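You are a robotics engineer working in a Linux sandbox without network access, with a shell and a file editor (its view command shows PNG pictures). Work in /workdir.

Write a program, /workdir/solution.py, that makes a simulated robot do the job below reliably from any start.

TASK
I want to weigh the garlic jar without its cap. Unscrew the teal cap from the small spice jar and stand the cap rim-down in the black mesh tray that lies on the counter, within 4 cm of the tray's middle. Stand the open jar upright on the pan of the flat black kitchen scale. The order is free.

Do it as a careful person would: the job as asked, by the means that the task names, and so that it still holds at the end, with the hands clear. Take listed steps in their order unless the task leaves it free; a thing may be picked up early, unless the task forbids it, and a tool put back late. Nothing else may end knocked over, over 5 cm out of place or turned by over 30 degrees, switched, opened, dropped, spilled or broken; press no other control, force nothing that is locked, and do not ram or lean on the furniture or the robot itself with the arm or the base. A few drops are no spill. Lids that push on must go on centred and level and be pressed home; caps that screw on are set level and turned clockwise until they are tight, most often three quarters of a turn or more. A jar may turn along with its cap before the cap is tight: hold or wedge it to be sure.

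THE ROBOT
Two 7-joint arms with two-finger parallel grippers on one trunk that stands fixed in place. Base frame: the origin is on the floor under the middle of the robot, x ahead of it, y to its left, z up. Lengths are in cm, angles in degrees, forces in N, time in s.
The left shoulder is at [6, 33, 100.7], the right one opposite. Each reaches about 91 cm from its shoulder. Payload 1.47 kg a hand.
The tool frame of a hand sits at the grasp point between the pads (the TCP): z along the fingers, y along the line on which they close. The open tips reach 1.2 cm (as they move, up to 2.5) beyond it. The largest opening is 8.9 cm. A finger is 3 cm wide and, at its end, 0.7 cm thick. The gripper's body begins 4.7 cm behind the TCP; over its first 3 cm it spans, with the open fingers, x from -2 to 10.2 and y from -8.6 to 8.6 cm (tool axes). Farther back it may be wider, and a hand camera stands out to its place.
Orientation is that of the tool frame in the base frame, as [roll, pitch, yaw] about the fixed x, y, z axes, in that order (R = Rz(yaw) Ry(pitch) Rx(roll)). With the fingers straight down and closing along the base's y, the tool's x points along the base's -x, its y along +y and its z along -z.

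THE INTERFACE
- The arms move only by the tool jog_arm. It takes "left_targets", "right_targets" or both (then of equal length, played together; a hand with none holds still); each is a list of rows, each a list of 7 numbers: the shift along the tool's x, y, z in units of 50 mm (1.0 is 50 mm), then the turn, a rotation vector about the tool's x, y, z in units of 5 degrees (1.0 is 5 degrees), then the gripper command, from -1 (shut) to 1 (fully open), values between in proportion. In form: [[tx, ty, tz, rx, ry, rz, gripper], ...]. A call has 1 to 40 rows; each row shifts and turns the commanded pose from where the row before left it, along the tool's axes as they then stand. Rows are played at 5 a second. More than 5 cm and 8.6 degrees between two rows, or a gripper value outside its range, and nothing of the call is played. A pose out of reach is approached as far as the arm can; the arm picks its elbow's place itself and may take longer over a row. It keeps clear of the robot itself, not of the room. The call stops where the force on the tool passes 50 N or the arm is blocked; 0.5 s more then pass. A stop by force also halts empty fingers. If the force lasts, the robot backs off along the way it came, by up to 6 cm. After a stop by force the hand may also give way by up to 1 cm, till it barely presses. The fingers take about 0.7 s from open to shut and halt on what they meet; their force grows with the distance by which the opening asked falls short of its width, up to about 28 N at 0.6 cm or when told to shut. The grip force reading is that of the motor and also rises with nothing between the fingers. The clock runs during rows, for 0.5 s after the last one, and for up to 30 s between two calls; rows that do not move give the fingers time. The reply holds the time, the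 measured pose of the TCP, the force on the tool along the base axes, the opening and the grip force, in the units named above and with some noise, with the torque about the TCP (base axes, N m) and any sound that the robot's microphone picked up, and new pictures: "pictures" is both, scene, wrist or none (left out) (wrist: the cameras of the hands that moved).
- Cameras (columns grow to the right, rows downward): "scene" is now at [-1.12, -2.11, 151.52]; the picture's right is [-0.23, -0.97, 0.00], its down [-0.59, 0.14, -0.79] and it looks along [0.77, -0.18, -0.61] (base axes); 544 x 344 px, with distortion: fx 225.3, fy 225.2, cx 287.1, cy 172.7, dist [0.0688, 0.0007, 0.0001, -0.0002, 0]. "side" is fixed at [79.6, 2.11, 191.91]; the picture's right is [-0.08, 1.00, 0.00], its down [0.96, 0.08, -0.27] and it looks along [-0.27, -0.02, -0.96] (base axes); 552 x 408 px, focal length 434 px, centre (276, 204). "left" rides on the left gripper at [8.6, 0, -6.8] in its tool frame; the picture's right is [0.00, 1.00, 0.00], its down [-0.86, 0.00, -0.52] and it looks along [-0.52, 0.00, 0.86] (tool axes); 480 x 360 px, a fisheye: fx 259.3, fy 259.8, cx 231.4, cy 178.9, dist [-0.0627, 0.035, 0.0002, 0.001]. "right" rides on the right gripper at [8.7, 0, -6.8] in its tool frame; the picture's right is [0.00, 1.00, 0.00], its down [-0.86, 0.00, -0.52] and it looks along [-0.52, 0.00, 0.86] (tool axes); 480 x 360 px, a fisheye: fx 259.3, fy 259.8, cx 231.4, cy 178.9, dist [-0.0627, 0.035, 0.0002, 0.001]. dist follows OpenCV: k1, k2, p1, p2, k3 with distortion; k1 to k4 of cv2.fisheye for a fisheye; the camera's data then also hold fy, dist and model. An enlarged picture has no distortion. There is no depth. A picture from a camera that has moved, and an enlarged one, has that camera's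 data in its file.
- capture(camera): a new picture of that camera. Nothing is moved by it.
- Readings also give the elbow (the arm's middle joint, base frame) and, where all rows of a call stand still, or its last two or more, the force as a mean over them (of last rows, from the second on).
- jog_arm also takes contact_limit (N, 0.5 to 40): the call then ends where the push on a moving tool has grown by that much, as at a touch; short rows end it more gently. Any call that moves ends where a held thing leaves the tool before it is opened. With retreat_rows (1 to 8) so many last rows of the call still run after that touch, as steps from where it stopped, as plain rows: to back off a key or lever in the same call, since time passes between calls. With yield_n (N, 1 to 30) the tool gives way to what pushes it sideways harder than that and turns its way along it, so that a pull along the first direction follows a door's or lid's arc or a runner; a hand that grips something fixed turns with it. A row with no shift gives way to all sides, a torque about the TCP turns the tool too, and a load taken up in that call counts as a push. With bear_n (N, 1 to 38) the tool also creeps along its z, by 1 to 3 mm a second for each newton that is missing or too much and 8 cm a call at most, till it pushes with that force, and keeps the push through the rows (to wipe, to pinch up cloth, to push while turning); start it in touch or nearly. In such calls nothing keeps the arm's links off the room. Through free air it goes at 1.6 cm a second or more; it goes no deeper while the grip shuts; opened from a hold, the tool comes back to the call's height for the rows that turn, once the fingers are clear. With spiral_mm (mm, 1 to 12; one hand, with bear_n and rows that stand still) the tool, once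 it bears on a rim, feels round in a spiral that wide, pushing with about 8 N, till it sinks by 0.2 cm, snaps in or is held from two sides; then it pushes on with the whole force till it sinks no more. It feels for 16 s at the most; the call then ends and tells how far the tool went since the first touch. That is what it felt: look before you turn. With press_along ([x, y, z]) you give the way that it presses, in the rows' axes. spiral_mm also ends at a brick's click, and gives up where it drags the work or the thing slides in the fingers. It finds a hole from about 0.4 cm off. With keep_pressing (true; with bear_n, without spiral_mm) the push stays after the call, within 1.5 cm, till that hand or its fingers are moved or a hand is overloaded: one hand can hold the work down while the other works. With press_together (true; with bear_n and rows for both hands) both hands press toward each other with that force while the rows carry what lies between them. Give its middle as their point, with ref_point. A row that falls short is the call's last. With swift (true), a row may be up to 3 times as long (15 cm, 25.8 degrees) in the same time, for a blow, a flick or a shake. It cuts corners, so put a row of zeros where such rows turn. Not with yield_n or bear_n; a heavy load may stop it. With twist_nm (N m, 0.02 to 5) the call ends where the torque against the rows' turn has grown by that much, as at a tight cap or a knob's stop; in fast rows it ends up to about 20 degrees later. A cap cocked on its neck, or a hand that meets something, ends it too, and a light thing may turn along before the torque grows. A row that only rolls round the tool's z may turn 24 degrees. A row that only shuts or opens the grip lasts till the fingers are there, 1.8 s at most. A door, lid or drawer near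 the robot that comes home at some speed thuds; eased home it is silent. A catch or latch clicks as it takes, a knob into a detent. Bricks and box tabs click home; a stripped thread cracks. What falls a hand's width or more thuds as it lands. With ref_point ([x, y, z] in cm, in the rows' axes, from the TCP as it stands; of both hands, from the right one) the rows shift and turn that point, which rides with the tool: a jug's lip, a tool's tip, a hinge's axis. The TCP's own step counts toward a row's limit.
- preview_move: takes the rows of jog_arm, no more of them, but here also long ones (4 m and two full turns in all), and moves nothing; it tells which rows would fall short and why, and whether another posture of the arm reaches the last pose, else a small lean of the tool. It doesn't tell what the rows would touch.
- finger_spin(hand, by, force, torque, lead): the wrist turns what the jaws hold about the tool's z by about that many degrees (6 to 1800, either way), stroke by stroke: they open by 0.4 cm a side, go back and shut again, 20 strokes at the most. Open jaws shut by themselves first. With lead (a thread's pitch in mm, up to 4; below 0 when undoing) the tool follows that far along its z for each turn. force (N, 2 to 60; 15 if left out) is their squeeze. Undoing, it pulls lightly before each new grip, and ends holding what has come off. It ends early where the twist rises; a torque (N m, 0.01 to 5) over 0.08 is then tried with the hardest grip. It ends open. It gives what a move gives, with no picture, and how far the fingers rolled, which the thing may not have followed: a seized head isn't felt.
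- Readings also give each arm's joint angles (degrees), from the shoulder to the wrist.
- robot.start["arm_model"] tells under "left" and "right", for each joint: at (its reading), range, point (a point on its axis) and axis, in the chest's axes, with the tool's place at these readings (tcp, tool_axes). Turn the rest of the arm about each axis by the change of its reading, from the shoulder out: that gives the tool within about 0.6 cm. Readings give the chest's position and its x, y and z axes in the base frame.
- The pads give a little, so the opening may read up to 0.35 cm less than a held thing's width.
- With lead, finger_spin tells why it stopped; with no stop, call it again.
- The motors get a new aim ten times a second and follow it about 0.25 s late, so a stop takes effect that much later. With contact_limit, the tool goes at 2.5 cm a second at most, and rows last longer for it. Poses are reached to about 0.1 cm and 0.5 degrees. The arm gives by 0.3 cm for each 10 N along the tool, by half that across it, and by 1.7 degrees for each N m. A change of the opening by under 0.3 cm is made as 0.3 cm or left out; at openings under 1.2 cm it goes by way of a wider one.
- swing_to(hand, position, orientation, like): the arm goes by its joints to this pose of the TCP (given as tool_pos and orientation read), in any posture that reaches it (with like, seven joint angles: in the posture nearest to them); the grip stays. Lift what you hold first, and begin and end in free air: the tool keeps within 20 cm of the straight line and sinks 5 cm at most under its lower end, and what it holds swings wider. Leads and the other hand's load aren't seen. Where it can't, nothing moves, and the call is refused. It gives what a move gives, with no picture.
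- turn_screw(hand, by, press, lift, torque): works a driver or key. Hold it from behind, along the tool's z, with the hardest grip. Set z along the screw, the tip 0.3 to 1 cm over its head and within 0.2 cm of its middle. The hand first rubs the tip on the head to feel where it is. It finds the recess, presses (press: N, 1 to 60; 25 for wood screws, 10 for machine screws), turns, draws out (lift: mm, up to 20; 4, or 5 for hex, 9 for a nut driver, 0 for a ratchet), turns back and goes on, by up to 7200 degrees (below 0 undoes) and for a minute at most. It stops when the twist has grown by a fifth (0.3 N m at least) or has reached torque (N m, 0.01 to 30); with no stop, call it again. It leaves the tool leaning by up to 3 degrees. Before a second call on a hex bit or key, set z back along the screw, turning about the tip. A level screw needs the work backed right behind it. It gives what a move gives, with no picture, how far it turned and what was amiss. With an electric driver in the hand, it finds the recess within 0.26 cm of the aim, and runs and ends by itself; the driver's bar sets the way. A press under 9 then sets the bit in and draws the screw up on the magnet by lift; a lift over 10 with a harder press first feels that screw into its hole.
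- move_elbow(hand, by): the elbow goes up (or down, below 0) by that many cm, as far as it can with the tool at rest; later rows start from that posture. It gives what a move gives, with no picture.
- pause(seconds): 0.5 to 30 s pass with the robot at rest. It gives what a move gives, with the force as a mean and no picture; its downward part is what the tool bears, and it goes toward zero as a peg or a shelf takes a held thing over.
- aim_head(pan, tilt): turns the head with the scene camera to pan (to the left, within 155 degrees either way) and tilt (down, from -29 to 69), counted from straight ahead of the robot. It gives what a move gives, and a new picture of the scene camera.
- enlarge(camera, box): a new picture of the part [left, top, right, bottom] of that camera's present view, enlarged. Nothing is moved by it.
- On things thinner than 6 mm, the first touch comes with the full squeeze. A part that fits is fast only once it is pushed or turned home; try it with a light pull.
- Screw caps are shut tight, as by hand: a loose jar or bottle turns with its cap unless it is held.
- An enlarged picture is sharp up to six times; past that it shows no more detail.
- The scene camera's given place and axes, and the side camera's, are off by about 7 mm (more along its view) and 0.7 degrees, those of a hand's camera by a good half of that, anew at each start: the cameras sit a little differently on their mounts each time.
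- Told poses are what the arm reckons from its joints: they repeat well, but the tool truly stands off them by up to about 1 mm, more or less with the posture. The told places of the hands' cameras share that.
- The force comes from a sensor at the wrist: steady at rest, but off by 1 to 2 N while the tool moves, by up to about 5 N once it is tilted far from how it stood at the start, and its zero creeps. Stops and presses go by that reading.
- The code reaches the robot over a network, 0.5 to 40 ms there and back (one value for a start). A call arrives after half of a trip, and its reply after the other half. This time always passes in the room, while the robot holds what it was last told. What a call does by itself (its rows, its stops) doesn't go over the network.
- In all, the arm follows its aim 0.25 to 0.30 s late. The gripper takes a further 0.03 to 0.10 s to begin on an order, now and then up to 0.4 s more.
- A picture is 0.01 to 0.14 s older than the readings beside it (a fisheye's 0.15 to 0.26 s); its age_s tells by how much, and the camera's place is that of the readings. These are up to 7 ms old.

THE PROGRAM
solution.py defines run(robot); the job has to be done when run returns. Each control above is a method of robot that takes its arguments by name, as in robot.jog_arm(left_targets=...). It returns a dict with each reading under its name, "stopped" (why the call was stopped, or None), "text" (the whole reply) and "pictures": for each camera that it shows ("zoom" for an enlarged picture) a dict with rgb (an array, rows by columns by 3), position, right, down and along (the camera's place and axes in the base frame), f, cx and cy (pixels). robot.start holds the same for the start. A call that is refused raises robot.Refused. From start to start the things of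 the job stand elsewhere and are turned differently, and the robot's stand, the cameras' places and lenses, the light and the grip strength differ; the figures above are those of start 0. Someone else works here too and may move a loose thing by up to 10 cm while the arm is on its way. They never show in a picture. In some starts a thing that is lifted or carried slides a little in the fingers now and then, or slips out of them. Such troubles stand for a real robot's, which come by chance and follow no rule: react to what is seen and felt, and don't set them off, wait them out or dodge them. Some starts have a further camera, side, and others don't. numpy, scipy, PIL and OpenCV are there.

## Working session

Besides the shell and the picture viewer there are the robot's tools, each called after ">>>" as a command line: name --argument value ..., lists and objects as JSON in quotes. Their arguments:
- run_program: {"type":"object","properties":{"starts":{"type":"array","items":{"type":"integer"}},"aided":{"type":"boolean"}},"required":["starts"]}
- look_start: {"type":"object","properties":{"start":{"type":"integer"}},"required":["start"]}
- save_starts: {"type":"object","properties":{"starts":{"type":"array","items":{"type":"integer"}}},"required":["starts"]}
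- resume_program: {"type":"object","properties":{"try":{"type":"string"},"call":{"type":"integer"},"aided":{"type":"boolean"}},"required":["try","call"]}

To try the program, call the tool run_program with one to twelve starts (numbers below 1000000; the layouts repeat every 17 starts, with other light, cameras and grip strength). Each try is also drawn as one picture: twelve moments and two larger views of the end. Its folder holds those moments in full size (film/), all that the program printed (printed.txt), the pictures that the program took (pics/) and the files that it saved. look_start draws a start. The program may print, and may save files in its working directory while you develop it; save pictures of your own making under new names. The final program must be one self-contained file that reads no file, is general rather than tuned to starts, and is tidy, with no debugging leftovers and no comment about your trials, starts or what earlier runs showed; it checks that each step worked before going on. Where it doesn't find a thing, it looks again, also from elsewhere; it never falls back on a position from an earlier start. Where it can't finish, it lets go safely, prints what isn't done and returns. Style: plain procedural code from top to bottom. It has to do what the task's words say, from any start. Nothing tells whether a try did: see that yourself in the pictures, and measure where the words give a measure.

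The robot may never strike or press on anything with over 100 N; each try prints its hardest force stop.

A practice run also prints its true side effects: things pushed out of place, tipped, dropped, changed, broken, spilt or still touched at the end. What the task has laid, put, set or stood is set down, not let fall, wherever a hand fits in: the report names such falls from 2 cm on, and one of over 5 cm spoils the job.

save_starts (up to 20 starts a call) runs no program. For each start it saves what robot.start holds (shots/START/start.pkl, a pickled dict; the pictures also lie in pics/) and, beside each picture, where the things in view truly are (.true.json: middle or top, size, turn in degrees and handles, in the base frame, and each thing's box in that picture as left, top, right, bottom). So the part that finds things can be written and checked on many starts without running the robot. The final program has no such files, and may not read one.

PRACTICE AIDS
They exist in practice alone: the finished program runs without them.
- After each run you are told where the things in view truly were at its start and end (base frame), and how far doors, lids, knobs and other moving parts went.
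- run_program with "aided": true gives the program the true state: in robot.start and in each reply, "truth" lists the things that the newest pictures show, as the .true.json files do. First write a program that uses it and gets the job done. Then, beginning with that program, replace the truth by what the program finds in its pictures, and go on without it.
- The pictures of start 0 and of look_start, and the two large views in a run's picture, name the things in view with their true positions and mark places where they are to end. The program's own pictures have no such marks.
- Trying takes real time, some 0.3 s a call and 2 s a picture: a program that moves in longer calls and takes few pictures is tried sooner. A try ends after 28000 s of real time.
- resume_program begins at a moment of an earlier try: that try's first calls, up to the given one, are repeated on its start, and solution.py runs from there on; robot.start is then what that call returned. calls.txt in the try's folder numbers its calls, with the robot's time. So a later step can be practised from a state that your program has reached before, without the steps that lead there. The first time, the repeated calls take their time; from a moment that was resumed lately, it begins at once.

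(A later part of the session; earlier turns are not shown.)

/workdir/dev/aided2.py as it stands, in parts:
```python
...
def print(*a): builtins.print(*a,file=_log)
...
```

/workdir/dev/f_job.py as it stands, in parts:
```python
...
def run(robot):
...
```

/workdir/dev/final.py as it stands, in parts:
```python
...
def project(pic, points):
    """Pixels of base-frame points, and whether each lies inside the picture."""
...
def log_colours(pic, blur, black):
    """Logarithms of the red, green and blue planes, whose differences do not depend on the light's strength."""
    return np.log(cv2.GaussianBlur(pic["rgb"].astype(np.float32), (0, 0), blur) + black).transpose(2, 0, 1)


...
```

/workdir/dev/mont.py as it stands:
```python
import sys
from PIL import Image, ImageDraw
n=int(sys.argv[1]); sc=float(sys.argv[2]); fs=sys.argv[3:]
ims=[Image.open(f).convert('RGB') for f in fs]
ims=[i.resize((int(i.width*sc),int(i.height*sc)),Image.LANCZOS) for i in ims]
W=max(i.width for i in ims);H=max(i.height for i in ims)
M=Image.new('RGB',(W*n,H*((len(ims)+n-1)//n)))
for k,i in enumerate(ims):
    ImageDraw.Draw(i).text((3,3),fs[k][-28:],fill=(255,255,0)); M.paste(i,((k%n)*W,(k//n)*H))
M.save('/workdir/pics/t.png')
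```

>>> run_program --starts '[17,22,23,24,26,27,28,29,31,32,33,37]' --aided true

```text
start 17: the program ran to its end; ended at 175 s after 95 calls; force stops 0; side effects: none; picture: runs/010_start17/film.png
truly, at the start (base frame, cm): spice jar middle [49.7, 26.5, 96.0], turned 47.0 degrees; lid middle [49.7, 26.5, 100.4], turned 47.0 degrees; bottom drying tray top [60.0, -18.0, 91.5], turned -90.0 degrees; kitchen scale pan top [80.8, 15.0, 92.8], turned -90.0 degrees; bottom drying tray middle [60.0, -18.3, 91.6], turned -90.0 degrees
truly, at the end (base frame, cm): spice jar middle [80.6, 15.2, 97.8], turned 57.0 degrees; lid middle [59.5, -17.3, 92.4], turned -38.0 degrees; bottom drying tray top [60.0, -18.0, 91.5], turned -90.0 degrees; kitchen scale pan top [80.8, 15.0, 92.8], turned -90.0 degrees; kitchen scale middle [79.0, 15.0, 91.9], turned -90.0 degrees; kitchen scale tare button middle [70.4, 9.5, 92.9], slid to -0.0 (shut 0.0, open 0.2); grey hose plug middle [79.6, 29.9, 91.6], turned 61.0 degrees; bottom drying tray middle [60.0, -18.3, 91.6], turned -90.0 degrees; clear hose middle [94.0, 41.5, 96.6]; sealer lid middle [102.5, 22.0, 96.3], turned to -0.0 degrees (shut 0.0, open 100.0); orange hose plug middle [103.5, 36.1, 98.9], turned -90.0 degrees; lid lifter middle [74.9, -43.3, 91.9], turned 25.0 degrees; jar sealer adapter middle [88.0, -8.0, 93.6], turned -90.0 degrees; screw band middle [83.6, 52.2, 91.9], turned -90.0 degrees; flat jar lid middle [83.6, 52.2, 91.2], turned 70.0 degrees; vacuum sealer middle [106.2, 21.9, 94.4], turned -90.0 degrees
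truly, parts that move: kitchen scale tare button slides from 0 (shut) to 2 (open) mm: -0 at the start, -0 to -0 on the way, -0 at the end; top right unit drawer slides from 0 (shut) to 475 (open) mm: 0 at the start, 0 to 0 on the way, 0 at the end; second right unit drawer slides from 0 (shut) to 475 (open) mm: 0 at the start, 0 to 0 on the way, 0 at the end; sealer lock lever turns from 0 (shut) to 75 (open) degrees: 0 at the start, 0 to 0 on the way, 0 at the end; sealer lid turns from 0 (shut) to 100 (open) degrees: -0 at the start, -0 to -0 on the way, -0 at the end; vacuum button slides from 0 (shut) to 2 (open) mm: -0 at the start, -0 to -0 on the way, -0 at the end; seal button slides from 0 (shut) to 2 (open) mm: -0 at the start, -0 to -0 on the way, -0 at the end
Done: the cap stands in the tray and the open jar on the scale.

start 22: the program ran to its end; ended at 178 s after 98 calls; force stops 0; side effects: none; picture: runs/010_start22/film.png
truly, at the start (base frame, cm): spice jar middle [48.9, 29.3, 96.0], turned 125.0 degrees; lid middle [48.9, 29.3, 100.4], turned 125.0 degrees; bottom drying tray top [60.0, -18.0, 91.5], turned -90.0 degrees; kitchen scale pan top [80.8, 15.0, 92.8], turned -90.0 degrees; bottom drying tray middle [60.0, -18.3, 91.6], turned -90.0 degrees
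truly, at the end (base frame, cm): spice jar middle [81.2, 14.8, 97.8], turned 126.0 degrees; lid middle [59.3, -18.1, 92.4], turned 32.0 degrees; bottom drying tray top [60.0, -18.0, 91.5], turned -90.0 degrees; kitchen scale pan top [80.8, 15.0, 92.8], turned -90.0 degrees; kitchen scale middle [79.0, 15.0, 91.9], turned -90.0 degrees; kitchen scale tare button middle [70.4, 9.5, 92.9], slid to -0.0 (shut 0.0, open 0.2); grey hose plug middle [79.6, 29.9, 91.6], turned 61.0 degrees; bottom drying tray middle [60.0, -18.3, 91.6], turned -90.0 degrees; clear hose middle [94.0, 41.5, 96.6]; sealer lid middle [102.5, 22.0, 96.3], turned to -0.0 degrees (shut 0.0, open 100.0); orange hose plug middle [103.5, 36.1, 98.9], turned -90.0 degrees; lid lifter middle [74.9, -43.3, 91.9], turned 25.0 degrees; jar sealer adapter middle [88.0, -8.0, 93.6], turned -90.0 degrees; screw band middle [83.6, 52.2, 91.9], turned -90.0 degrees; flat jar lid middle [83.6, 52.2, 91.2], turned 70.0 degrees; vacuum sealer middle [106.2, 21.9, 94.4], turned -90.0 degrees
truly, parts that move: kitchen scale tare button slides from 0 (shut) to 2 (open) mm: -0 at the start, -0 to -0 on the way, -0 at the end; top right unit drawer slides from 0 (shut) to 475 (open) mm: 0 at the start, 0 to 0 on the way, 0 at the end; second right unit drawer slides from 0 (shut) to 475 (open) mm: 0 at the start, 0 to 0 on the way, 0 at the end; sealer lock lever turns from 0 (shut) to 75 (open) degrees: 0 at the start, 0 to 0 on the way, 0 at the end; sealer lid turns from 0 (shut) to 100 (open) degrees: -0 at the start, -0 to -0 on the way, -0 at the end; seal button slides from 0 (shut) to 2 (open) mm: -0 at the start, -0 to -0 on the way, -0 at the end; vacuum button slides from 0 (shut) to 2 (open) mm: -0 at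 the start, -0 to -0 on the way, -0 at the end
Done: the cap stands in the tray and the open jar on the scale.

start 23: the program ran to its end; ended at 174 s after 95 calls; force stops 0; side effects: none; picture: runs/010_start23/film.png
truly, at the start (base frame, cm): spice jar middle [40.9, 19.4, 96.0], turned -12.0 degrees; lid middle [40.9, 19.4, 100.4], turned -12.0 degrees; bottom drying tray top [60.0, -23.0, 91.5], turned -90.0 degrees; kitchen scale pan top [80.8, 10.0, 92.8], turned -90.0 degrees; bottom drying tray middle [60.0, -23.3, 91.6], turned -90.0 degrees; kitchen scale tare button middle [70.4, 4.5, 92.9], slid to -0.0 (shut 0.0, open 0.2)
truly, at the end (base frame, cm): spice jar middle [80.9, 9.6, 97.8], turned 12.0 degrees; lid middle [60.0, -23.6, 92.4], turned -83.0 degrees; bottom drying tray top [60.0, -23.0, 91.5], turned -90.0 degrees; kitchen scale pan top [80.8, 10.0, 92.8], turned -90.0 degrees; kitchen scale middle [79.0, 10.0, 91.9], turned -90.0 degrees; kitchen scale tare button middle [70.4, 4.5, 92.9], slid to -0.0 (shut 0.0, open 0.2); grey hose plug middle [79.6, 24.9, 91.6], turned 61.0 degrees; bottom drying tray middle [60.0, -23.3, 91.6], turned -90.0 degrees; clear hose middle [94.0, 36.5, 96.6]; sealer lid middle [102.5, 17.0, 96.3], turned to -0.0 degrees (shut 0.0, open 100.0); orange hose plug middle [103.5, 31.1, 98.9], turned -90.0 degrees; lid lifter middle [74.9, -48.3, 91.9], turned 25.0 degrees; jar sealer adapter middle [88.0, -13.0, 93.6], turned -90.0 degrees; screw band middle [83.6, 47.2, 91.9], turned -90.0 degrees; flat jar lid middle [83.6, 47.2, 91.2], turned 70.0 degrees; vacuum sealer middle [106.2, 16.9, 94.4], turned -90.0 degrees
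truly, parts that move: kitchen scale tare button slides from 0 (shut) to 2 (open) mm: -0 at the start, -0 to -0 on the way, -0 at the end; top right unit drawer slides from 0 (shut) to 475 (open) mm: 0 at the start, 0 to 0 on the way, 0 at the end; second right unit drawer slides from 0 (shut) to 475 (open) mm: 0 at the start, 0 to 0 on the way, 0 at the end; sealer lock lever turns from 0 (shut) to 75 (open) degrees: 0 at the start, 0 to 0 on the way, 0 at the end; sealer lid turns from 0 (shut) to 100 (open) degrees: -0 at the start, -0 to -0 on the way, -0 at the end; vacuum button slides from 0 (shut) to 2 (open) mm: -0 at the start, -0 to -0 on the way, -0 at the end; seal button slides from 0 (shut) to 2 (open) mm: -0 at the start, -0 to -0 on the way, -0 at the end
Done: the cap stands in the tray and the open jar on the scale.

start 24: the program ran to its end; ended at 183 s after 103 calls; force stops 0; side effects: none; picture: runs/010_start24/film.png
truly, at the start (base frame, cm): spice jar middle [50.0, 31.8, 96.0], turned 53.0 degrees; lid middle [50.0, 31.8, 100.4], turned 53.0 degrees; bottom drying tray top [51.3, -22.2, 91.5], turned -94.0 degrees; kitchen scale pan top [75.8, 10.0, 92.8], turned -90.0 degrees; bottom drying tray middle [51.3, -22.5, 91.6], turned -94.0 degrees
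truly, at the end (base frame, cm): spice jar middle [76.2, 10.4, 97.8], turned 47.0 degrees; lid middle [51.8, -23.2, 92.4], turned -52.0 degrees; bottom drying tray top [51.3, -22.2, 91.5], turned -94.0 degrees; kitchen scale pan top [75.8, 10.0, 92.8], turned -90.0 degrees; kitchen scale middle [74.0, 10.0, 91.9], turned -90.0 degrees; grey hose plug middle [74.6, 24.9, 91.6], turned 61.0 degrees; kitchen scale tare button middle [65.4, 4.5, 92.9], slid to -0.0 (shut 0.0, open 0.2); bottom drying tray middle [51.3, -22.5, 91.6], turned -94.0 degrees; clear hose middle [89.0, 36.5, 96.6]; sealer lid middle [97.5, 17.0, 96.3], turned to -0.0 degrees (shut 0.0, open 100.0); orange hose plug middle [98.5, 31.1, 98.9], turned -90.0 degrees; screw band middle [78.6, 47.2, 91.9], turned -90.0 degrees; flat jar lid middle [78.6, 47.2, 91.2], turned 70.0 degrees; jar sealer adapter middle [83.0, -13.0, 93.6], turned -90.0 degrees; vacuum sealer middle [101.2, 16.9, 94.4], turned -90.0 degrees; lid lifter middle [69.9, -48.3, 91.9], turned 25.0 degrees
truly, parts that move: kitchen scale tare button slides from 0 (shut) to 2 (open) mm: -0 at the start, -0 to -0 on the way, -0 at the end; top right unit drawer slides from 0 (shut) to 475 (open) mm: 0 at the start, 0 to 0 on the way, 0 at the end; second right unit drawer slides from 0 (shut) to 475 (open) mm: 0 at the start, 0 to 0 on the way, 0 at the end; sealer lock lever turns from 0 (shut) to 75 (open) degrees: 0 at the start, 0 to 0 on the way, 0 at the end; sealer lid turns from 0 (shut) to 100 (open) degrees: -0 at the start, -0 to -0 on the way, -0 at the end; seal button slides from 0 (shut) to 2 (open) mm: -0 at the start, -0 to -0 on the way, -0 at the end; vacuum button slides from 0 (shut) to 2 (open) mm: -0 at the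 start, -0 to -0 on the way, -0 at the end
Done: the cap stands in the tray and the open jar on the scale.

start 26: the program ran to its end; ended at 175 s after 97 calls; force stops 0; side effects: none; picture: runs/010_start26/film.png
truly, at the start (base frame, cm): spice jar middle [36.7, 12.8, 96.0], turned 158.0 degrees; lid middle [36.7, 12.8, 100.4], turned 158.0 degrees; bottom drying tray top [55.0, -18.0, 91.5], turned -90.0 degrees; kitchen scale pan top [75.8, 15.0, 92.8], turned -90.0 degrees; bottom drying tray middle [55.0, -18.3, 91.6], turned -90.0 degrees; kitchen scale tare button middle [65.4, 9.5, 92.9], slid to -0.0 (shut 0.0, open 0.2)
truly, at the end (base frame, cm): spice jar middle [76.4, 15.5, 97.8], turned -167.0 degrees; lid middle [55.1, -17.8, 92.4], turned 98.0 degrees; bottom drying tray top [55.0, -18.0, 91.5], turned -90.0 degrees; kitchen scale pan top [75.8, 15.0, 92.8], turned -90.0 degrees; kitchen scale middle [74.0, 15.0, 91.9], turned -90.0 degrees; grey hose plug middle [74.6, 29.9, 91.6], turned 61.0 degrees; kitchen scale tare button middle [65.4, 9.5, 92.9], slid to -0.0 (shut 0.0, open 0.2); bottom drying tray middle [55.0, -18.3, 91.6], turned -90.0 degrees; clear hose middle [89.0, 41.5, 96.6]; sealer lid middle [97.5, 22.0, 96.3], turned to -0.0 degrees (shut 0.0, open 100.0); orange hose plug middle [98.5, 36.1, 98.9], turned -90.0 degrees; lid lifter middle [69.9, -43.3, 91.9], turned 25.0 degrees; screw band middle [78.6, 52.2, 91.9], turned -90.0 degrees; flat jar lid middle [78.6, 52.2, 91.2], turned 70.0 degrees; jar sealer adapter middle [83.0, -8.0, 93.6], turned -90.0 degrees; vacuum sealer middle [101.2, 21.9, 94.4], turned -90.0 degrees
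truly, parts that move: kitchen scale tare button slides from 0 (shut) to 2 (open) mm: -0 at the start, -0 to -0 on the way, -0 at the end; top right unit drawer slides from 0 (shut) to 475 (open) mm: 0 at the start, 0 to 0 on the way, 0 at the end; second right unit drawer slides from 0 (shut) to 475 (open) mm: 0 at the start, 0 to 0 on the way, 0 at the end; sealer lock lever turns from 0 (shut) to 75 (open) degrees: 0 at the start, 0 to 0 on the way, 0 at the end; sealer lid turns from 0 (shut) to 100 (open) degrees: -0 at the start, -0 to -0 on the way, -0 at the end; vacuum button slides from 0 (shut) to 2 (open) mm: -0 at the start, -0 to -0 on the way, -0 at the end; seal button slides from 0 (shut) to 2 (open) mm: -0 at the start, -0 to -0 on the way, -0 at the end
Done: the cap stands in the tray and the open jar on the scale.

start 27: the program ran to its end; ended at 179 s after 98 calls; force stops 0; side effects: none; picture: runs/010_start27/film.png
truly, at the start (base frame, cm): spice jar middle [43.8, 24.9, 96.0], turned 96.0 degrees; lid middle [43.8, 24.9, 100.4], turned 96.0 degrees; bottom drying tray top [60.0, -23.0, 91.5], turned -90.0 degrees; kitchen scale pan top [80.8, 10.0, 92.8], turned -90.0 degrees
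truly, at the end (base frame, cm): spice jar middle [80.8, 9.9, 97.8], turned 115.0 degrees; lid middle [60.2, -22.8, 92.4], turned 8.0 degrees; bottom drying tray top [60.0, -23.0, 91.5], turned -90.0 degrees; kitchen scale pan top [80.8, 10.0, 92.8], turned -90.0 degrees; kitchen scale middle [79.0, 10.0, 91.9], turned -90.0 degrees; kitchen scale tare button middle [70.4, 4.5, 92.9], slid to -0.0 (shut 0.0, open 0.2); grey hose plug middle [79.6, 24.9, 91.6], turned 61.0 degrees; bottom drying tray middle [60.0, -23.3, 91.6], turned -90.0 degrees; clear hose middle [94.0, 36.5, 96.6]; sealer lid middle [102.5, 17.0, 96.3], turned to -0.0 degrees (shut 0.0, open 100.0); orange hose plug middle [103.5, 31.1, 98.9], turned -90.0 degrees; lid lifter middle [74.9, -48.3, 91.9], turned 25.0 degrees; jar sealer adapter middle [88.0, -13.0, 93.6], turned -90.0 degrees; vacuum sealer middle [106.2, 16.9, 94.4], turned -90.0 degrees; empty pint jar middle [74.0, -60.0, 97.1], turned -80.0 degrees; sealer lock lever middle [102.7, -5.6, 95.2], turned to 0.0 degrees (shut 0.0, open 75.0)
truly, parts that move: kitchen scale tare button slides from 0 (shut) to 2 (open) mm: -0 at the start, -0 to -0 on the way, -0 at the end; top right unit drawer slides from 0 (shut) to 475 (open) mm: 0 at the start, 0 to 0 on the way, 0 at the end; second right unit drawer slides from 0 (shut) to 475 (open) mm: 0 at the start, 0 to 0 on the way, 0 at the end; sealer lock lever turns from 0 (shut) to 75 (open) degrees: 0 at the start, 0 to 0 on the way, 0 at the end; sealer lid turns from 0 (shut) to 100 (open) degrees: -0 at the start, -0 to -0 on the way, -0 at the end; vacuum button slides from 0 (shut) to 2 (open) mm: -0 at the start, -0 to -0 on the way, -0 at the end; seal button slides from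 0 (shut) to 2 (open) mm: -0 at the start, -0 to -0 on the way, -0 at the end; stop button slides from 0 (shut) to 2 (open) mm: -0 at the start, -0 to -0 on the way, -0 at the end
Done: the cap stands in the tray and the open jar on the scale.

start 28: the program ran to its end; ended at 168 s after 92 calls; force stops 0; side effects: none; picture: runs/010_start28/film.png
truly, at the start (base frame, cm): spice jar middle [28.2, 6.0, 96.0], turned -173.0 degrees; lid middle [28.2, 6.0, 100.4], turned -173.0 degrees; bottom drying tray top [45.0, -23.0, 91.5], turned -90.0 degrees; kitchen scale pan top [65.8, 10.0, 92.8], turned -90.0 degrees; bottom drying tray middle [45.0, -23.3, 91.6], turned -90.0 degrees; kitchen scale tare button middle [55.4, 4.5, 92.9], slid to -0.0 (shut 0.0, open 0.2); kitchen scale middle [64.0, 10.0, 91.9], turned -90.0 degrees; grey hose plug middle [64.6, 24.9, 91.6], turned 61.0 degrees; jar sealer adapter middle [73.0, -13.0, 93.6], turned -90.0 degrees
truly, at the end (base frame, cm): spice jar middle [67.4, 9.1, 97.8], turned -120.0 degrees; lid middle [45.8, -23.9, 92.4], turned 141.0 degrees; bottom drying tray top [45.0, -23.0, 91.5], turned -90.0 degrees; kitchen scale pan top [65.8, 10.0, 92.8], turned -90.0 degrees; kitchen scale middle [64.0, 10.0, 91.9], turned -90.0 degrees; grey hose plug middle [64.6, 24.9, 91.6], turned 61.0 degrees; kitchen scale tare button middle [55.4, 4.5, 92.9], slid to -0.0 (shut 0.0, open 0.2); bottom drying tray middle [45.0, -23.3, 91.6], turned -90.0 degrees; sealer lid middle [87.5, 17.1, 96.3], turned to -0.0 degrees (shut 0.0, open 100.0); clear hose middle [79.0, 36.5, 96.6]; orange hose plug middle [88.5, 31.1, 98.9], turned -90.0 degrees; vacuum sealer middle [91.2, 16.9, 94.4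], turned -90.0 degrees; jar sealer adapter middle [73.0, -13.0, 93.6], turned -90.0 degrees; lid lifter middle [59.9, -48.3, 91.9], turned 25.0 degrees; screw band middle [68.6, 47.2, 91.9], turned -90.0 degrees; sealer lock lever middle [87.7, -5.6, 95.2], turned to 0.0 degrees (shut 0.0, open 75.0)
truly, parts that move: kitchen scale tare button slides from 0 (shut) to 2 (open) mm: -0 at the start, -0 to -0 on the way, -0 at the end; top right unit drawer slides from 0 (shut) to 475 (open) mm: 0 at the start, 0 to 0 on the way, 0 at the end; second right unit drawer slides from 0 (shut) to 475 (open) mm: 0 at the start, 0 to 0 on the way, 0 at the end; dial turns from 0 (shut) to 355 (open) degrees: 0 at the start, 0 to 0 on the way, 0 at the end; sealer lock lever turns from 0 (shut) to 75 (open) degrees: 0 at the start, 0 to 0 on the way, 0 at the end; sealer lid turns from 0 (shut) to 100 (open) degrees: -0 at the start, -0 to -0 on the way, -0 at the end; seal button slides from 0 (shut) to 2 (open) mm: -0 at the start, -0 to -0 on the way, -0 at the end; vacuum button slides from 0 (shut) to 2 (open) mm: -0 at the start, -0 to -0 on the way, -0 at the end
Done: the cap stands in the tray and the open jar on the scale.

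start 29: the program ran to its end; ended at 164 s after 89 calls; force stops 0; side effects: none; picture: runs/010_start29/film.png
truly, at the start (base frame, cm): spice jar middle [49.4, 3.4, 96.0], turned -75.0 degrees; lid middle [49.4, 3.4, 100.4], turned -75.0 degrees; bottom drying tray top [54.8, -21.8, 91.5], turned 85.0 degrees; kitchen scale pan top [80.8, 10.0, 92.8], turned -90.0 degrees; bottom drying tray middle [54.8, -21.6, 91.6], turned 85.0 degrees; kitchen scale tare button middle [70.4, 4.5, 92.9], slid to -0.0 (shut 0.0, open 0.2)
truly, at the end (base frame, cm): spice jar middle [80.4, 8.9, 97.8], turned -53.0 degrees; lid middle [54.8, -21.0, 92.4], turned -149.0 degrees; bottom drying tray top [54.8, -21.8, 91.5], turned 85.0 degrees; kitchen scale pan top [80.8, 10.0, 92.8], turned -90.0 degrees; kitchen scale middle [79.0, 10.0, 91.9], turned -90.0 degrees; kitchen scale tare button middle [70.4, 4.5, 92.9], slid to -0.0 (shut 0.0, open 0.2); grey hose plug middle [79.6, 24.9, 91.6], turned 61.0 degrees; bottom drying tray middle [54.8, -21.6, 91.6], turned 85.0 degrees; sealer lid middle [102.5, 17.0, 96.3], turned to -0.0 degrees (shut 0.0, open 100.0); clear hose middle [94.0, 36.5, 96.6]; orange hose plug middle [103.5, 31.1, 98.9], turned -90.0 degrees; jar sealer adapter middle [88.0, -13.0, 93.6], turned -90.0 degrees; screw band middle [83.6, 47.2, 91.9], turned -90.0 degrees; flat jar lid middle [83.6, 47.2, 91.2], turned 70.0 degrees; vacuum sealer middle [106.2, 16.9, 94.4], turned -90.0 degrees; sealer lock lever middle [102.7, -5.6, 95.2], turned to 0.0 degrees (shut 0.0, open 75.0)
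truly, parts that move: kitchen scale tare button slides from 0 (shut) to 2 (open) mm: -0 at the start, -0 to -0 on the way, -0 at the end; top right unit drawer slides from 0 (shut) to 475 (open) mm: 0 at the start, 0 to 0 on the way, 0 at the end; second right unit drawer slides from 0 (shut) to 475 (open) mm: 0 at the start, 0 to 0 on the way, 0 at the end; sealer lock lever turns from 0 (shut) to 75 (open) degrees: 0 at the start, 0 to 0 on the way, 0 at the end; sealer lid turns from 0 (shut) to 100 (open) degrees: -0 at the start, -0 to -0 on the way, -0 at the end; seal button slides from 0 (shut) to 2 (open) mm: -0 at the start, -0 to -0 on the way, -0 at the end; vacuum button slides from 0 (shut) to 2 (open) mm: -0 at the start, -0 to -0 on the way, -0 at the end; stop button slides from 0 (shut) to 2 (open) mm: -0 at the start, -0 to -0 on the way, -0 at the end
Done: the cap stands in the tray and the open jar on the scale.

start 31: the program ran to its end; ended at 178 s after 99 calls; force stops 0; side effects: none; picture: runs/010_start31/film.png
truly, at the start (base frame, cm): spice jar middle [51.6, 31.1, 96.0], turned 44.0 degrees; lid middle [51.6, 31.1, 100.4], turned 44.0 degrees; bottom drying tray top [60.0, -13.0, 91.5], turned -90.0 degrees; kitchen scale pan top [80.8, 20.0, 92.8], turned -90.0 degrees; bottom drying tray middle [60.0, -13.3, 91.6], turned -90.0 degrees; kitchen scale tare button middle [70.4, 14.5, 92.9], slid to -0.0 (shut 0.0, open 0.2)
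truly, at the end (base frame, cm): spice jar middle [80.6, 18.6, 97.8], turned 40.0 degrees; lid middle [59.8, -13.1, 92.4], turned -54.0 degrees; bottom drying tray top [60.0, -13.0, 91.5], turned -90.0 degrees; kitchen scale pan top [80.8, 20.0, 92.8], turned -90.0 degrees; kitchen scale middle [79.0, 20.0, 91.9], turned -90.0 degrees; kitchen scale tare button middle [70.4, 14.5, 92.9], slid to -0.0 (shut 0.0, open 0.2); grey hose plug middle [79.6, 34.9, 91.6], turned 61.0 degrees; bottom drying tray middle [60.0, -13.2, 91.6], turned -90.0 degrees; sealer lid middle [102.5, 27.1, 96.3], turned to -0.0 degrees (shut 0.0, open 100.0); clear hose middle [94.0, 46.5, 96.6]; lid lifter middle [75.0, -38.3, 91.9], turned 25.0 degrees; jar sealer adapter middle [88.0, -3.0, 93.6], turned -90.0 degrees; orange hose plug middle [103.5, 41.1, 98.9], turned -90.0 degrees; empty pint jar middle [74.0, -50.0, 97.1], turned -80.0 degrees; screw band middle [83.5, 57.2, 91.9], turned -90.0 degrees; vacuum sealer middle [106.2, 26.9, 94.4], turned -90.0 degrees
truly, parts that move: kitchen scale tare button slides from 0 (shut) to 2 (open) mm: -0 at the start, -0 to -0 on the way, -0 at the end; top right unit drawer slides from 0 (shut) to 475 (open) mm: 0 at the start, 0 to 0 on the way, 0 at the end; second right unit drawer slides from 0 (shut) to 475 (open) mm: 0 at the start, 0 to 0 on the way, 0 at the end; sealer lock lever turns from 0 (shut) to 75 (open) degrees: 0 at the start, 0 to 0 on the way, 0 at the end; sealer lid turns from 0 (shut) to 100 (open) degrees: -0 at the start, -0 to -0 on the way, -0 at the end; vacuum button slides from 0 (shut) to 2 (open) mm: -0 at the start, -0 to -0 on the way, -0 at the end; seal button slides from 0 (shut) to 2 (open) mm: -0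 at the start, -0 to -0 on the way, -0 at the end
Done: the cap stands in the tray and the open jar on the scale.

start 32: the program ran to its end; ended at 171 s after 94 calls; force stops 0; side effects: none; picture: runs/010_start32/film.png
truly, at the start (base frame, cm): spice jar middle [47.7, 0.7, 96.0], turned -140.0 degrees; lid middle [47.7, 0.7, 100.4], turned -140.0 degrees; bottom drying tray top [45.0, -23.0, 91.5], turned -90.0 degrees; kitchen scale pan top [65.8, 10.0, 92.8], turned -90.0 degrees; bottom drying tray middle [45.0, -23.3, 91.6], turned -90.0 degrees; kitchen scale tare button middle [55.4, 4.5, 92.9], slid to -0.0 (shut 0.0, open 0.2); kitchen scale middle [64.0, 10.0, 91.9], turned -90.0 degrees; grey hose plug middle [64.6, 24.9, 91.6], turned 61.0 degrees
truly, at the end (base frame, cm): spice jar middle [66.0, 10.4, 97.8], turned -121.0 degrees; lid middle [44.3, -22.8, 92.4], turned 132.0 degrees; bottom drying tray top [45.0, -23.0, 91.5], turned -90.0 degrees; kitchen scale pan top [65.8, 10.0, 92.8], turned -90.0 degrees; kitchen scale middle [64.0, 10.0, 91.9], turned -90.0 degrees; kitchen scale tare button middle [55.4, 4.5, 92.9], slid to -0.0 (shut 0.0, open 0.2); grey hose plug middle [64.6, 24.9, 91.6], turned 61.0 degrees; sealer lid middle [87.5, 17.1, 96.3], turned to -0.0 degrees (shut 0.0, open 100.0); bottom drying tray middle [45.0, -23.3, 91.6], turned -90.0 degrees; jar sealer adapter middle [73.0, -13.0, 93.6], turned -90.0 degrees; sealer lock lever middle [87.7, -5.6, 95.2], turned to 0.0 degrees (shut 0.0, open 75.0); clear hose middle [79.0, 36.5, 96.6]; orange hose plug middle [88.5, 31.1, 98.9], turned -90.0 degrees; vacuum sealer middle [91.2, 16.9, 94.4], turned -90.0 degrees; vacuum button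 middle [96.0, 6.8, 97.8], slid to -0.0 (shut 0.0, open 0.2); seal button middle [96.0, 3.4, 97.8], slid to -0.0 (shut 0.0, open 0.2)
truly, parts that move: kitchen scale tare button slides from 0 (shut) to 2 (open) mm: -0 at the start, -0 to -0 on the way, -0 at the end; sealer lid turns from 0 (shut) to 100 (open) degrees: -0 at the start, -0 to -0 on the way, -0 at the end; sealer lock lever turns from 0 (shut) to 75 (open) degrees: 0 at the start, 0 to 0 on the way, 0 at the end; top right unit drawer slides from 0 (shut) to 475 (open) mm: 0 at the start, 0 to 0 on the way, 0 at the end; second right unit drawer slides from 0 (shut) to 475 (open) mm: 0 at the start, 0 to 0 on the way, 0 at the end; vacuum button slides from 0 (shut) to 2 (open) mm: -0 at the start, -0 to -0 on the way, -0 at the end; seal button slides from 0 (shut) to 2 (open) mm: -0 at the start, -0 to -0 on the way, -0 at the end; stop button slides from 0 (shut) to 2 (open) mm: -0 at the start, -0 to -0 on the way, -0 at the end
Done: the cap stands in the tray and the open jar on the scale.

start 33: the program ran to its end; ended at 184 s after 100 calls; force stops 0; side effects: none; picture: runs/010_start33/film.png
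truly, at the start (base frame, cm): spice jar middle [58.3, 26.9, 96.0], turned 76.0 degrees; lid middle [58.3, 26.9, 100.4], turned 76.0 degrees; bottom drying tray top [60.0, -28.0, 91.5], turned -90.0 degrees; kitchen scale pan top [80.8, 5.0, 92.8], turned -90.0 degrees
truly, at the end (base frame, cm): spice jar middle [79.7, 5.8, 97.8], turned 67.0 degrees; lid middle [58.8, -27.1, 92.4], turned -29.0 degrees; bottom drying tray top [60.0, -28.0, 91.5], turned -90.0 degrees; kitchen scale pan top [80.8, 5.0, 92.8], turned -90.0 degrees; kitchen scale middle [79.0, 5.0, 91.9], turned -90.0 degrees; kitchen scale tare button middle [70.4, -0.5, 92.9], slid to -0.0 (shut 0.0, open 0.2); grey hose plug middle [79.6, 19.9, 91.6], turned 61.0 degrees; bottom drying tray middle [60.0, -28.3, 91.6], turned -90.0 degrees; sealer lid middle [102.5, 12.0, 96.3], turned to -0.0 degrees (shut 0.0, open 100.0); jar sealer adapter middle [88.0, -18.0, 93.6], turned -90.0 degrees; clear hose middle [94.0, 31.5, 96.6]; sealer lock lever middle [102.7, -10.6, 95.2], turned to 0.0 degrees (shut 0.0, open 75.0); orange hose plug middle [103.5, 26.1, 98.9], turned -90.0 degrees; vacuum sealer middle [106.2, 11.9, 94.4], turned -90.0 degrees; vacuum button middle [111.0, 1.8, 97.8], slid to -0.0 (shut 0.0, open 0.2); seal button middle [110.9, -1.6, 97.8], slid to -0.0 (shut 0.0, open 0.2)
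truly, parts that move: kitchen scale tare button slides from 0 (shut) to 2 (open) mm: -0 at the start, -0 to -0 on the way, -0 at the end; top right unit drawer slides from 0 (shut) to 475 (open) mm: 0 at the start, 0 to 0 on the way, 0 at the end; second right unit drawer slides from 0 (shut) to 475 (open) mm: 0 at the start, 0 to 0 on the way, 0 at the end; sealer lock lever turns from 0 (shut) to 75 (open) degrees: 0 at the start, 0 to 0 on the way, 0 at the end; sealer lid turns from 0 (shut) to 100 (open) degrees: -0 at the start, -0 to -0 on the way, -0 at the end; vacuum button slides from 0 (shut) to 2 (open) mm: -0 at the start, -0 to -0 on the way, -0 at the end; seal button slides from 0 (shut) to 2 (open) mm: -0 at the start, -0 to -0 on the way, -0 at the end
Done: the cap stands in the tray and the open jar on the scale.

start 37: the program ran to its end; ended at 182 s after 104 calls; force stops 0; side effects: none; picture: runs/010_start37/film.png
truly, at the start (base frame, cm): spice jar middle [64.4, 28.9, 96.0], turned -124.0 degrees; lid middle [64.4, 28.9, 100.4], turned -124.0 degrees; bottom drying tray top [60.0, -23.0, 91.5], turned -90.0 degrees; kitchen scale pan top [80.8, 10.0, 92.8], turned -90.0 degrees
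truly, at the end (base frame, cm): spice jar middle [80.5, 9.9, 97.8], turned -133.0 degrees; lid middle [58.7, -22.4, 92.4], turned 131.0 degrees; bottom drying tray top [60.0, -23.0, 91.5], turned -90.0 degrees; kitchen scale pan top [80.8, 10.0, 92.8], turned -90.0 degrees; kitchen scale middle [79.0, 10.0, 91.9], turned -90.0 degrees; kitchen scale tare button middle [70.4, 4.5, 92.9], slid to -0.0 (shut 0.0, open 0.2); grey hose plug middle [79.6, 24.9, 91.6], turned 61.0 degrees; sealer lid middle [102.5, 17.0, 96.3], turned to -0.0 degrees (shut 0.0, open 100.0); bottom drying tray middle [60.0, -23.3, 91.6], turned -90.0 degrees; jar sealer adapter middle [88.0, -13.0, 93.6], turned -90.0 degrees; sealer lock lever middle [102.7, -5.6, 95.2], turned to 0.0 degrees (shut 0.0, open 75.0); clear hose middle [94.0, 36.5, 96.6]; orange hose plug middle [103.5, 31.1, 98.9], turned -90.0 degrees; vacuum sealer middle [106.2, 16.9, 94.4], turned -90.0 degrees; vacuum button middle [111.0, 6.8, 97.8], slid to -0.0 (shut 0.0, open 0.2); seal button middle [111.0, 3.4, 97.8], slid to -0.0 (shut 0.0, open 0.2)
truly, parts that move: kitchen scale tare button slides from 0 (shut) to 2 (open) mm: -0 at the start, -0 to -0 on the way, -0 at the end; sealer lid turns from 0 (shut) to 100 (open) degrees: -0 at the start, -0 to -0 on the way, -0 at the end; top right unit drawer slides from 0 (shut) to 475 (open) mm: 0 at the start, 0 to 0 on the way, 0 at the end; second right unit drawer slides from 0 (shut) to 475 (open) mm: 0 at the start, 0 to 0 on the way, 0 at the end; sealer lock lever turns from 0 (shut) to 75 (open) degrees: 0 at the start, 0 to 0 on the way, 0 at the end; vacuum button slides from 0 (shut) to 2 (open) mm: -0 at the start, -0 to -0 on the way, -0 at the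 end; seal button slides from 0 (shut) to 2 (open) mm: -0 at the start, -0 to -0 on the way, -0 at the end
Done: the cap stands in the tray and the open jar on the scale.
```

```bash
cd /workdir/dev; cat > events.py <<'E'
import sys,re,numpy as np,ast
for d in sys.argv[1:]:
    T={}; L=R=None; ev=[]; who=''; hold={}; n=0; w={}
    lines=open(d+'/log.txt').read().split('\n')+['999 end']
    pend=None
    for l in lines:
        m=re.match(r'\s+TRUE (\w+) (\[.*?\]) (\S+)',l)
        if m:
            p=np.array(ast.literal_eval(m[2])); k=m[1]
            if k in T and (k in('tray','pan') or (k=='jar' and not 3<w.get('L',9)<4.7)) and np.abs(p-T[k]).max()>.6: ev.append(f'{n}:{k} moved {np.round(p-T[k],1)} in {who}')
            if m[3] not in('None','0','1','2','3'): ev.append(f'{n}:{k} tilt {m[3]}')
            T[k]=p; continue
        if l.startswith('    '):
            if 'None' in l and 'find_box' not in l: ev.append(f'{n}:{l.strip()} in {who}')
            continue
        if pend:
            h,p=pend; k='jar' if h=='L' else 'lid'
            if 3<w[h]<4.7 and k in T:
                off=p-T[k]
                if h in hold and abs(off[2]-hold[h])>.55: ev.append(f'{n}:{k} slid {off[2]-hold[h]:.1f} in {who}'); hold[h]=off[2]
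                hold.setdefault(h,off[2])
            else: hold.pop(h,None)
            pend=None
        m=re.match(r'(\d+) (\S+) (\S+) ([LR]) (\[.*?\]) w (\S+)',l)
        if m:
            n=m[1]; who=m[3]; w[m[4]]=float(m[6]); pend=(m[4],np.array(ast.literal_eval(m[5])))
            if 'STOP' in l and not who.startswith('lower') or 'left the' in l: ev.append(f'{n}:{who} {l[l.index("STOP")+16:][:60]}')
        elif l: n=l.split()[0]; who=l.split()[1]
    print(d.split('/')[-1],'jar',np.round(T['jar']-T['pan'],1),'lid',np.round(T['lid']-T['tray'],1),'|','; '.join(ev))
E
python3 events.py ../runs/010_*
```

```text
010_start17 jar [-0.2  0.2  5. ] lid [-0.5  0.7  0.9] | 
010_start22 jar [ 0.4 -0.2  5. ] lid [-0.7 -0.2  1.1] | 68:lid slid -0.6 in lower/set_cap_down
010_start23 jar [ 0.1 -0.4  5. ] lid [ 0.  -0.6  0.9] | 
010_start24 jar [0.4 0.3 5. ] lid [ 0.5 -0.9  1.1] | 68:lid slid -0.8 in set_cap_down
010_start26 jar [0.6 0.5 5. ] lid [0.1 0.2 0.9] | 10:find_cap None in take_jar/stand_jar_in_tray
010_start27 jar [ 0.  -0.2  5. ] lid [0.2 0.2 0.9] | 22:jar slid 1.3 in carry_jar/stand_jar_in_tray
010_start28 jar [ 1.6 -0.9  5. ] lid [ 0.8 -0.9  0.9] | 
010_start29 jar [-0.4 -1.1  5. ] lid [0.1 0.8 0.9] | 
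010_start31 jar [-0.4 -1.3  5.1] lid [-0.2 -0.1  0.9] | 
010_start32 jar [0.2 0.5 5. ] lid [-0.7  0.2  0.9] | 
010_start33 jar [-1.1  0.8  5. ] lid [-1.2  1.   0.9] | 
010_start37 jar [-0.3 -0.1  5. ] lid [-1.3  0.6  0.9] | 
```

```bash
cd /workdir; sed -n '/^6[3-9] /,/^7[2] /p' runs/010_start24/log.txt | cut -c1-130 | head -22; echo; sed -n '/^20 /,/^27 /p' runs/010_start27/log.txt | cut -c1-130; grep -h "find_box scale" runs/010_*/log.txt | grep -c None;  for d in runs/010_*; do grep -A1 "stand_jar_on_scale capture left" $d/log.txt | tail -1; done | tr '\n' ' '; cd dev; python3 mont.py 2 1 ../runs/010_start26/pics/010_left.png ../runs/010_start26/pics/012_left.png
```

```text
63 114.5 unscrew_cap R [42.1, -12.7, 103.0] w 6.01 F [0.1, 0.0, -0.3] 
64 116.6 set_grip/unscrew_cap R [42.0, -12.7, 103.0] w 3.83 F [-0.7, -0.1, -0.3] 
65 119.5 unscrew_cap R [42.0, -12.7, 103.0] w 3.83 F [0.2, 0.3, -0.2] 
66 122.5 unscrew_cap R [42.1, -12.7, 105.6] w 3.83 F [0.0, 0.4, -0.3] 
    TRUE lid [42.1, -12.7, 103.9] 0
67 set_cap_down aim_head 5 48
    find_box tray None 
68 130.0 set_cap_down R [51.8, -23.1, 105.6] w 3.83 F [-0.2, 0.1, -0.4] 
    TRUE lid [51.8, -23.1, 104.4] 0
69 134.5 set_cap_down R [51.8, -23.1, 96.2] w 3.83 F [-0.2, -0.1, -0.1] 
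    TRUE lid [51.8, -23.1, 95.0] 0
70 137.6 lower/set_cap_down R [51.8, -23.2, 93.8] w 3.83 F [0.4, -0.1, -0.2] STOP stopped in row 13 (right hand): the force on the
    TRUE lid [51.8, -23.1, 92.6] 0
71 139.5 set_grip/set_cap_down R [51.8, -23.2, 93.8] w 5.97 F [0.3, -0.1, 0.1] 
72 141.2 set_cap_down R [51.8, -23.1, 110.0] w 5.97 F [0.2, 0.4, -0.1] 

20 mark_height/carry_jar capture left
    find_cap [43.9, 25.1, 100.6] 
21 carry_jar/stand_jar_in_tray aim_head 5 48
    find_box tray [59.9, -23.5, 0.3] 
22 37.3 carry_jar/stand_jar_in_tray L [43.2, 25.9, 100.7] w 4.24 F [-0.1, 0.7, -2.0] 
    TRUE jar [43.9, 24.9, 98.5] 0
    TRUE lid [43.9, 24.9, 102.9] 0
23 mark_height/carry_jar capture left
    find_cap [43.8, 25.1, 103.1] 
24 carry_jar/stand_jar_in_tray aim_head 5 48
    find_box tray [59.9, -23.5, 0.3] 
25 39.7 carry_jar/stand_jar_in_tray L [43.1, 26.0, 102.0] w 4.24 F [-0.1, 0.9, -1.7] 
    TRUE jar [43.8, 25.0, 99.8] 0
    TRUE lid [43.8, 25.0, 104.3] 0
26 mark_height/carry_jar capture left
    find_cap [43.8, 25.1, 104.4] 
27 carry_jar/stand_jar_in_tray aim_head 5 48
61
    find_box scale None      find_box scale None      find_box scale None      find_box scale None      find_box scale None      find_box scale None      find_box scale None      find_box scale None      find_box scale None      find_box scale None      find_box scale None      find_box scale None  Traceback (most recent call last):
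  File "/workdir/dev/mont.py", line 4, in <module>
    ims=[Image.open(f).convert('RGB') for f in fs]
         ~~~~~~~~~~^^^
    fp = builtins.open(filename, "rb")
FileNotFoundError: [Errno 2] No such file or directory: '../runs/010_start26/pics/010_left.png'
```

View /workdir/pics/t.png

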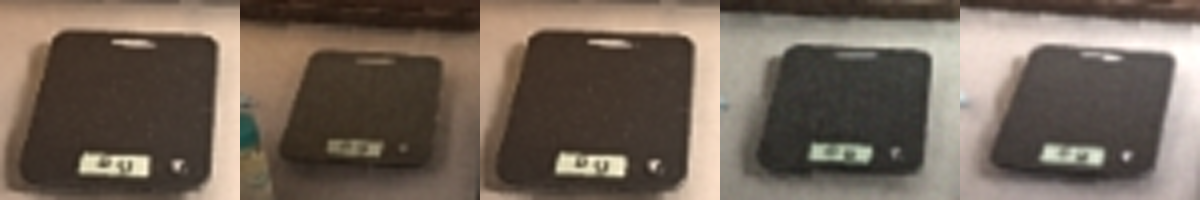

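```bash
cd /workdir; sed -n '/^8 /,/^16 /p' runs/010_start26/log.txt | cut -c1-110; cd dev; cat > show.py <<'E'
import sys,pickle,glob,subprocess
from PIL import Image
fs=[]
for a in sys.argv[3:]:
    d,ns=a.split(':')
    for n in ns.split(','):
        f=glob.glob(f'/workdir/runs/{d}/d{int(n):03d}_*.pkl')[0]
        for c,p in pickle.load(open(f,'rb'))['pictures'].items():
            o=f'/tmp/{d[-8:]}_{n}_{c}.png'; Image.fromarray(p['rgb']).save(o); fs.append(o)
subprocess.run(['python3','/workdir/dev/mont.py',sys.argv[1],sys.argv[2],*fs])
E
python3 show.py 3 0.8 010_start26:10,15,86,89,94,95
```

```text
8 search_jar aim_head 5 48
    find_cap [37.0, 12.7, 100.4] 
9 19.6 take_jar L [35.0, 22.6, 108.9] w 8.87 F [0.1, 0.4, 0.3] 
10 take_jar/stand_jar_in_tray capture left
    find_cap None 
11 21.4 set_grip/raise_left_hand/take_jar L [35.0, 22.7, 108.9] w 8.87 F [0.1, 0.2, 0.4] 
12 22.4 raise_left_hand L [35.0, 22.7, 109.1] w 8.87 F [0.4, 0.2, 0.3] 
13 search_jar aim_head 5 48
    find_cap [37.2, 12.6, 100.4] 
14 24.4 take_jar L [35.1, 22.6, 108.8] w 8.87 F [0.0, -0.1, 0.2] 
15 take_jar/stand_jar_in_tray capture left
    find_cap [36.2, 14.2, 100.4] 
16 30.1 take_jar/stand_jar_in_tray L [34.2, 24.3, 96.9] w 8.87 F [0.3, 0.2, 0.8] 
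```

View /workdir/pics/t.png

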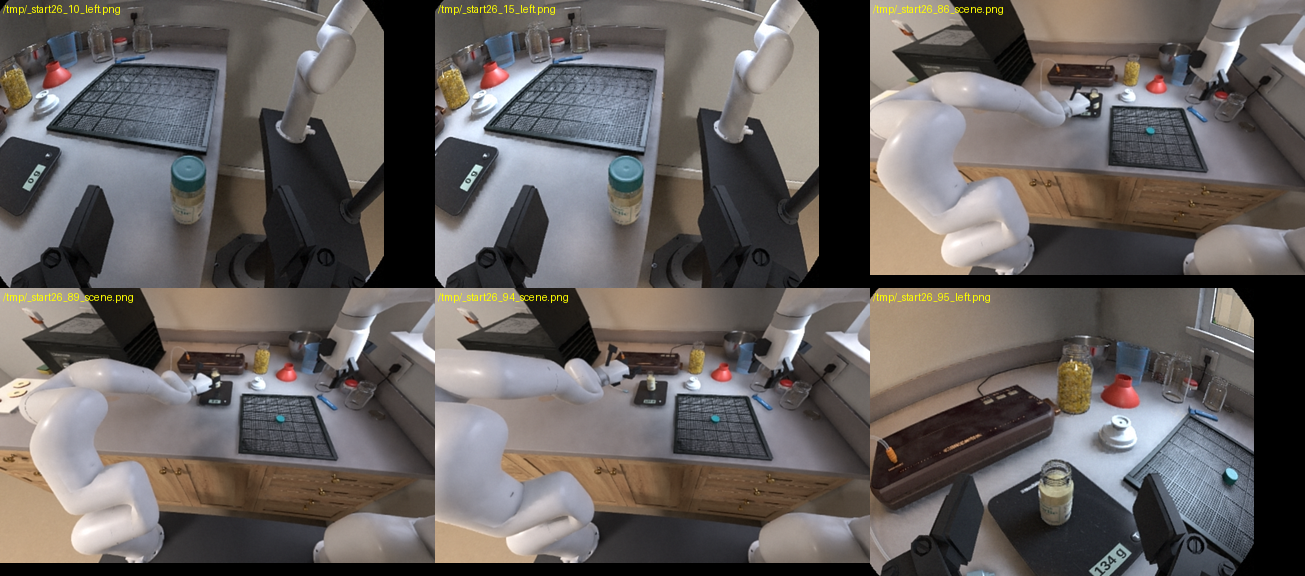

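```bash
cd /workdir/dev; cat > t_mask.py <<'E'
import sys,pickle,glob
from final import *
from PIL import Image
out=[]
for a in sys.argv[1:]:
    d,n=a.split(':'); s=pickle.load(open(glob.glob(f'/workdir/runs/{d}/d{int(n):03d}_*.pkl')[0],'rb')); p=list(s['pictures'].values())[0]
    lid=[t['centre'] for t in s['truth'] if t['name']=='lid'][0]
    u,v=project(p,np.array(lid))[0].astype(int); red,green,blue=log_colours(p,.6,6)
    teal = green - red - 1.5 * np.maximum(blue - green, 0) - np.maximum(green - blue - 0.1, 0)
    c=lambda im:cv2.resize(im[v-40:v+40,u-40:u+40],None,fx=4,fy=4,interpolation=0)
    g=lambda f:np.dstack([np.clip(f*300,0,255).astype(np.uint8)]*3)
    out.append(np.hstack([c(p['rgb']),c(g(teal)),c(g(teal>.3)),c(g(green-red))]))
    for dv in(-12,-4,4,12): print(p['rgb'][v+dv,u],round(float(teal[v+dv,u]),2),end=' ')
    print('counter',p['rgb'][v,u-45])
Image.fromarray(np.vstack(out)).save('/workdir/pics/t.png')
E
python3 t_mask.py 010_start26:10
```

```text
[ 92 130 147] 0.15 [ 93 132 150] 0.15 [ 70 110 123] 0.24 [19 48 49] 0.71 counter [134 143 157]
```

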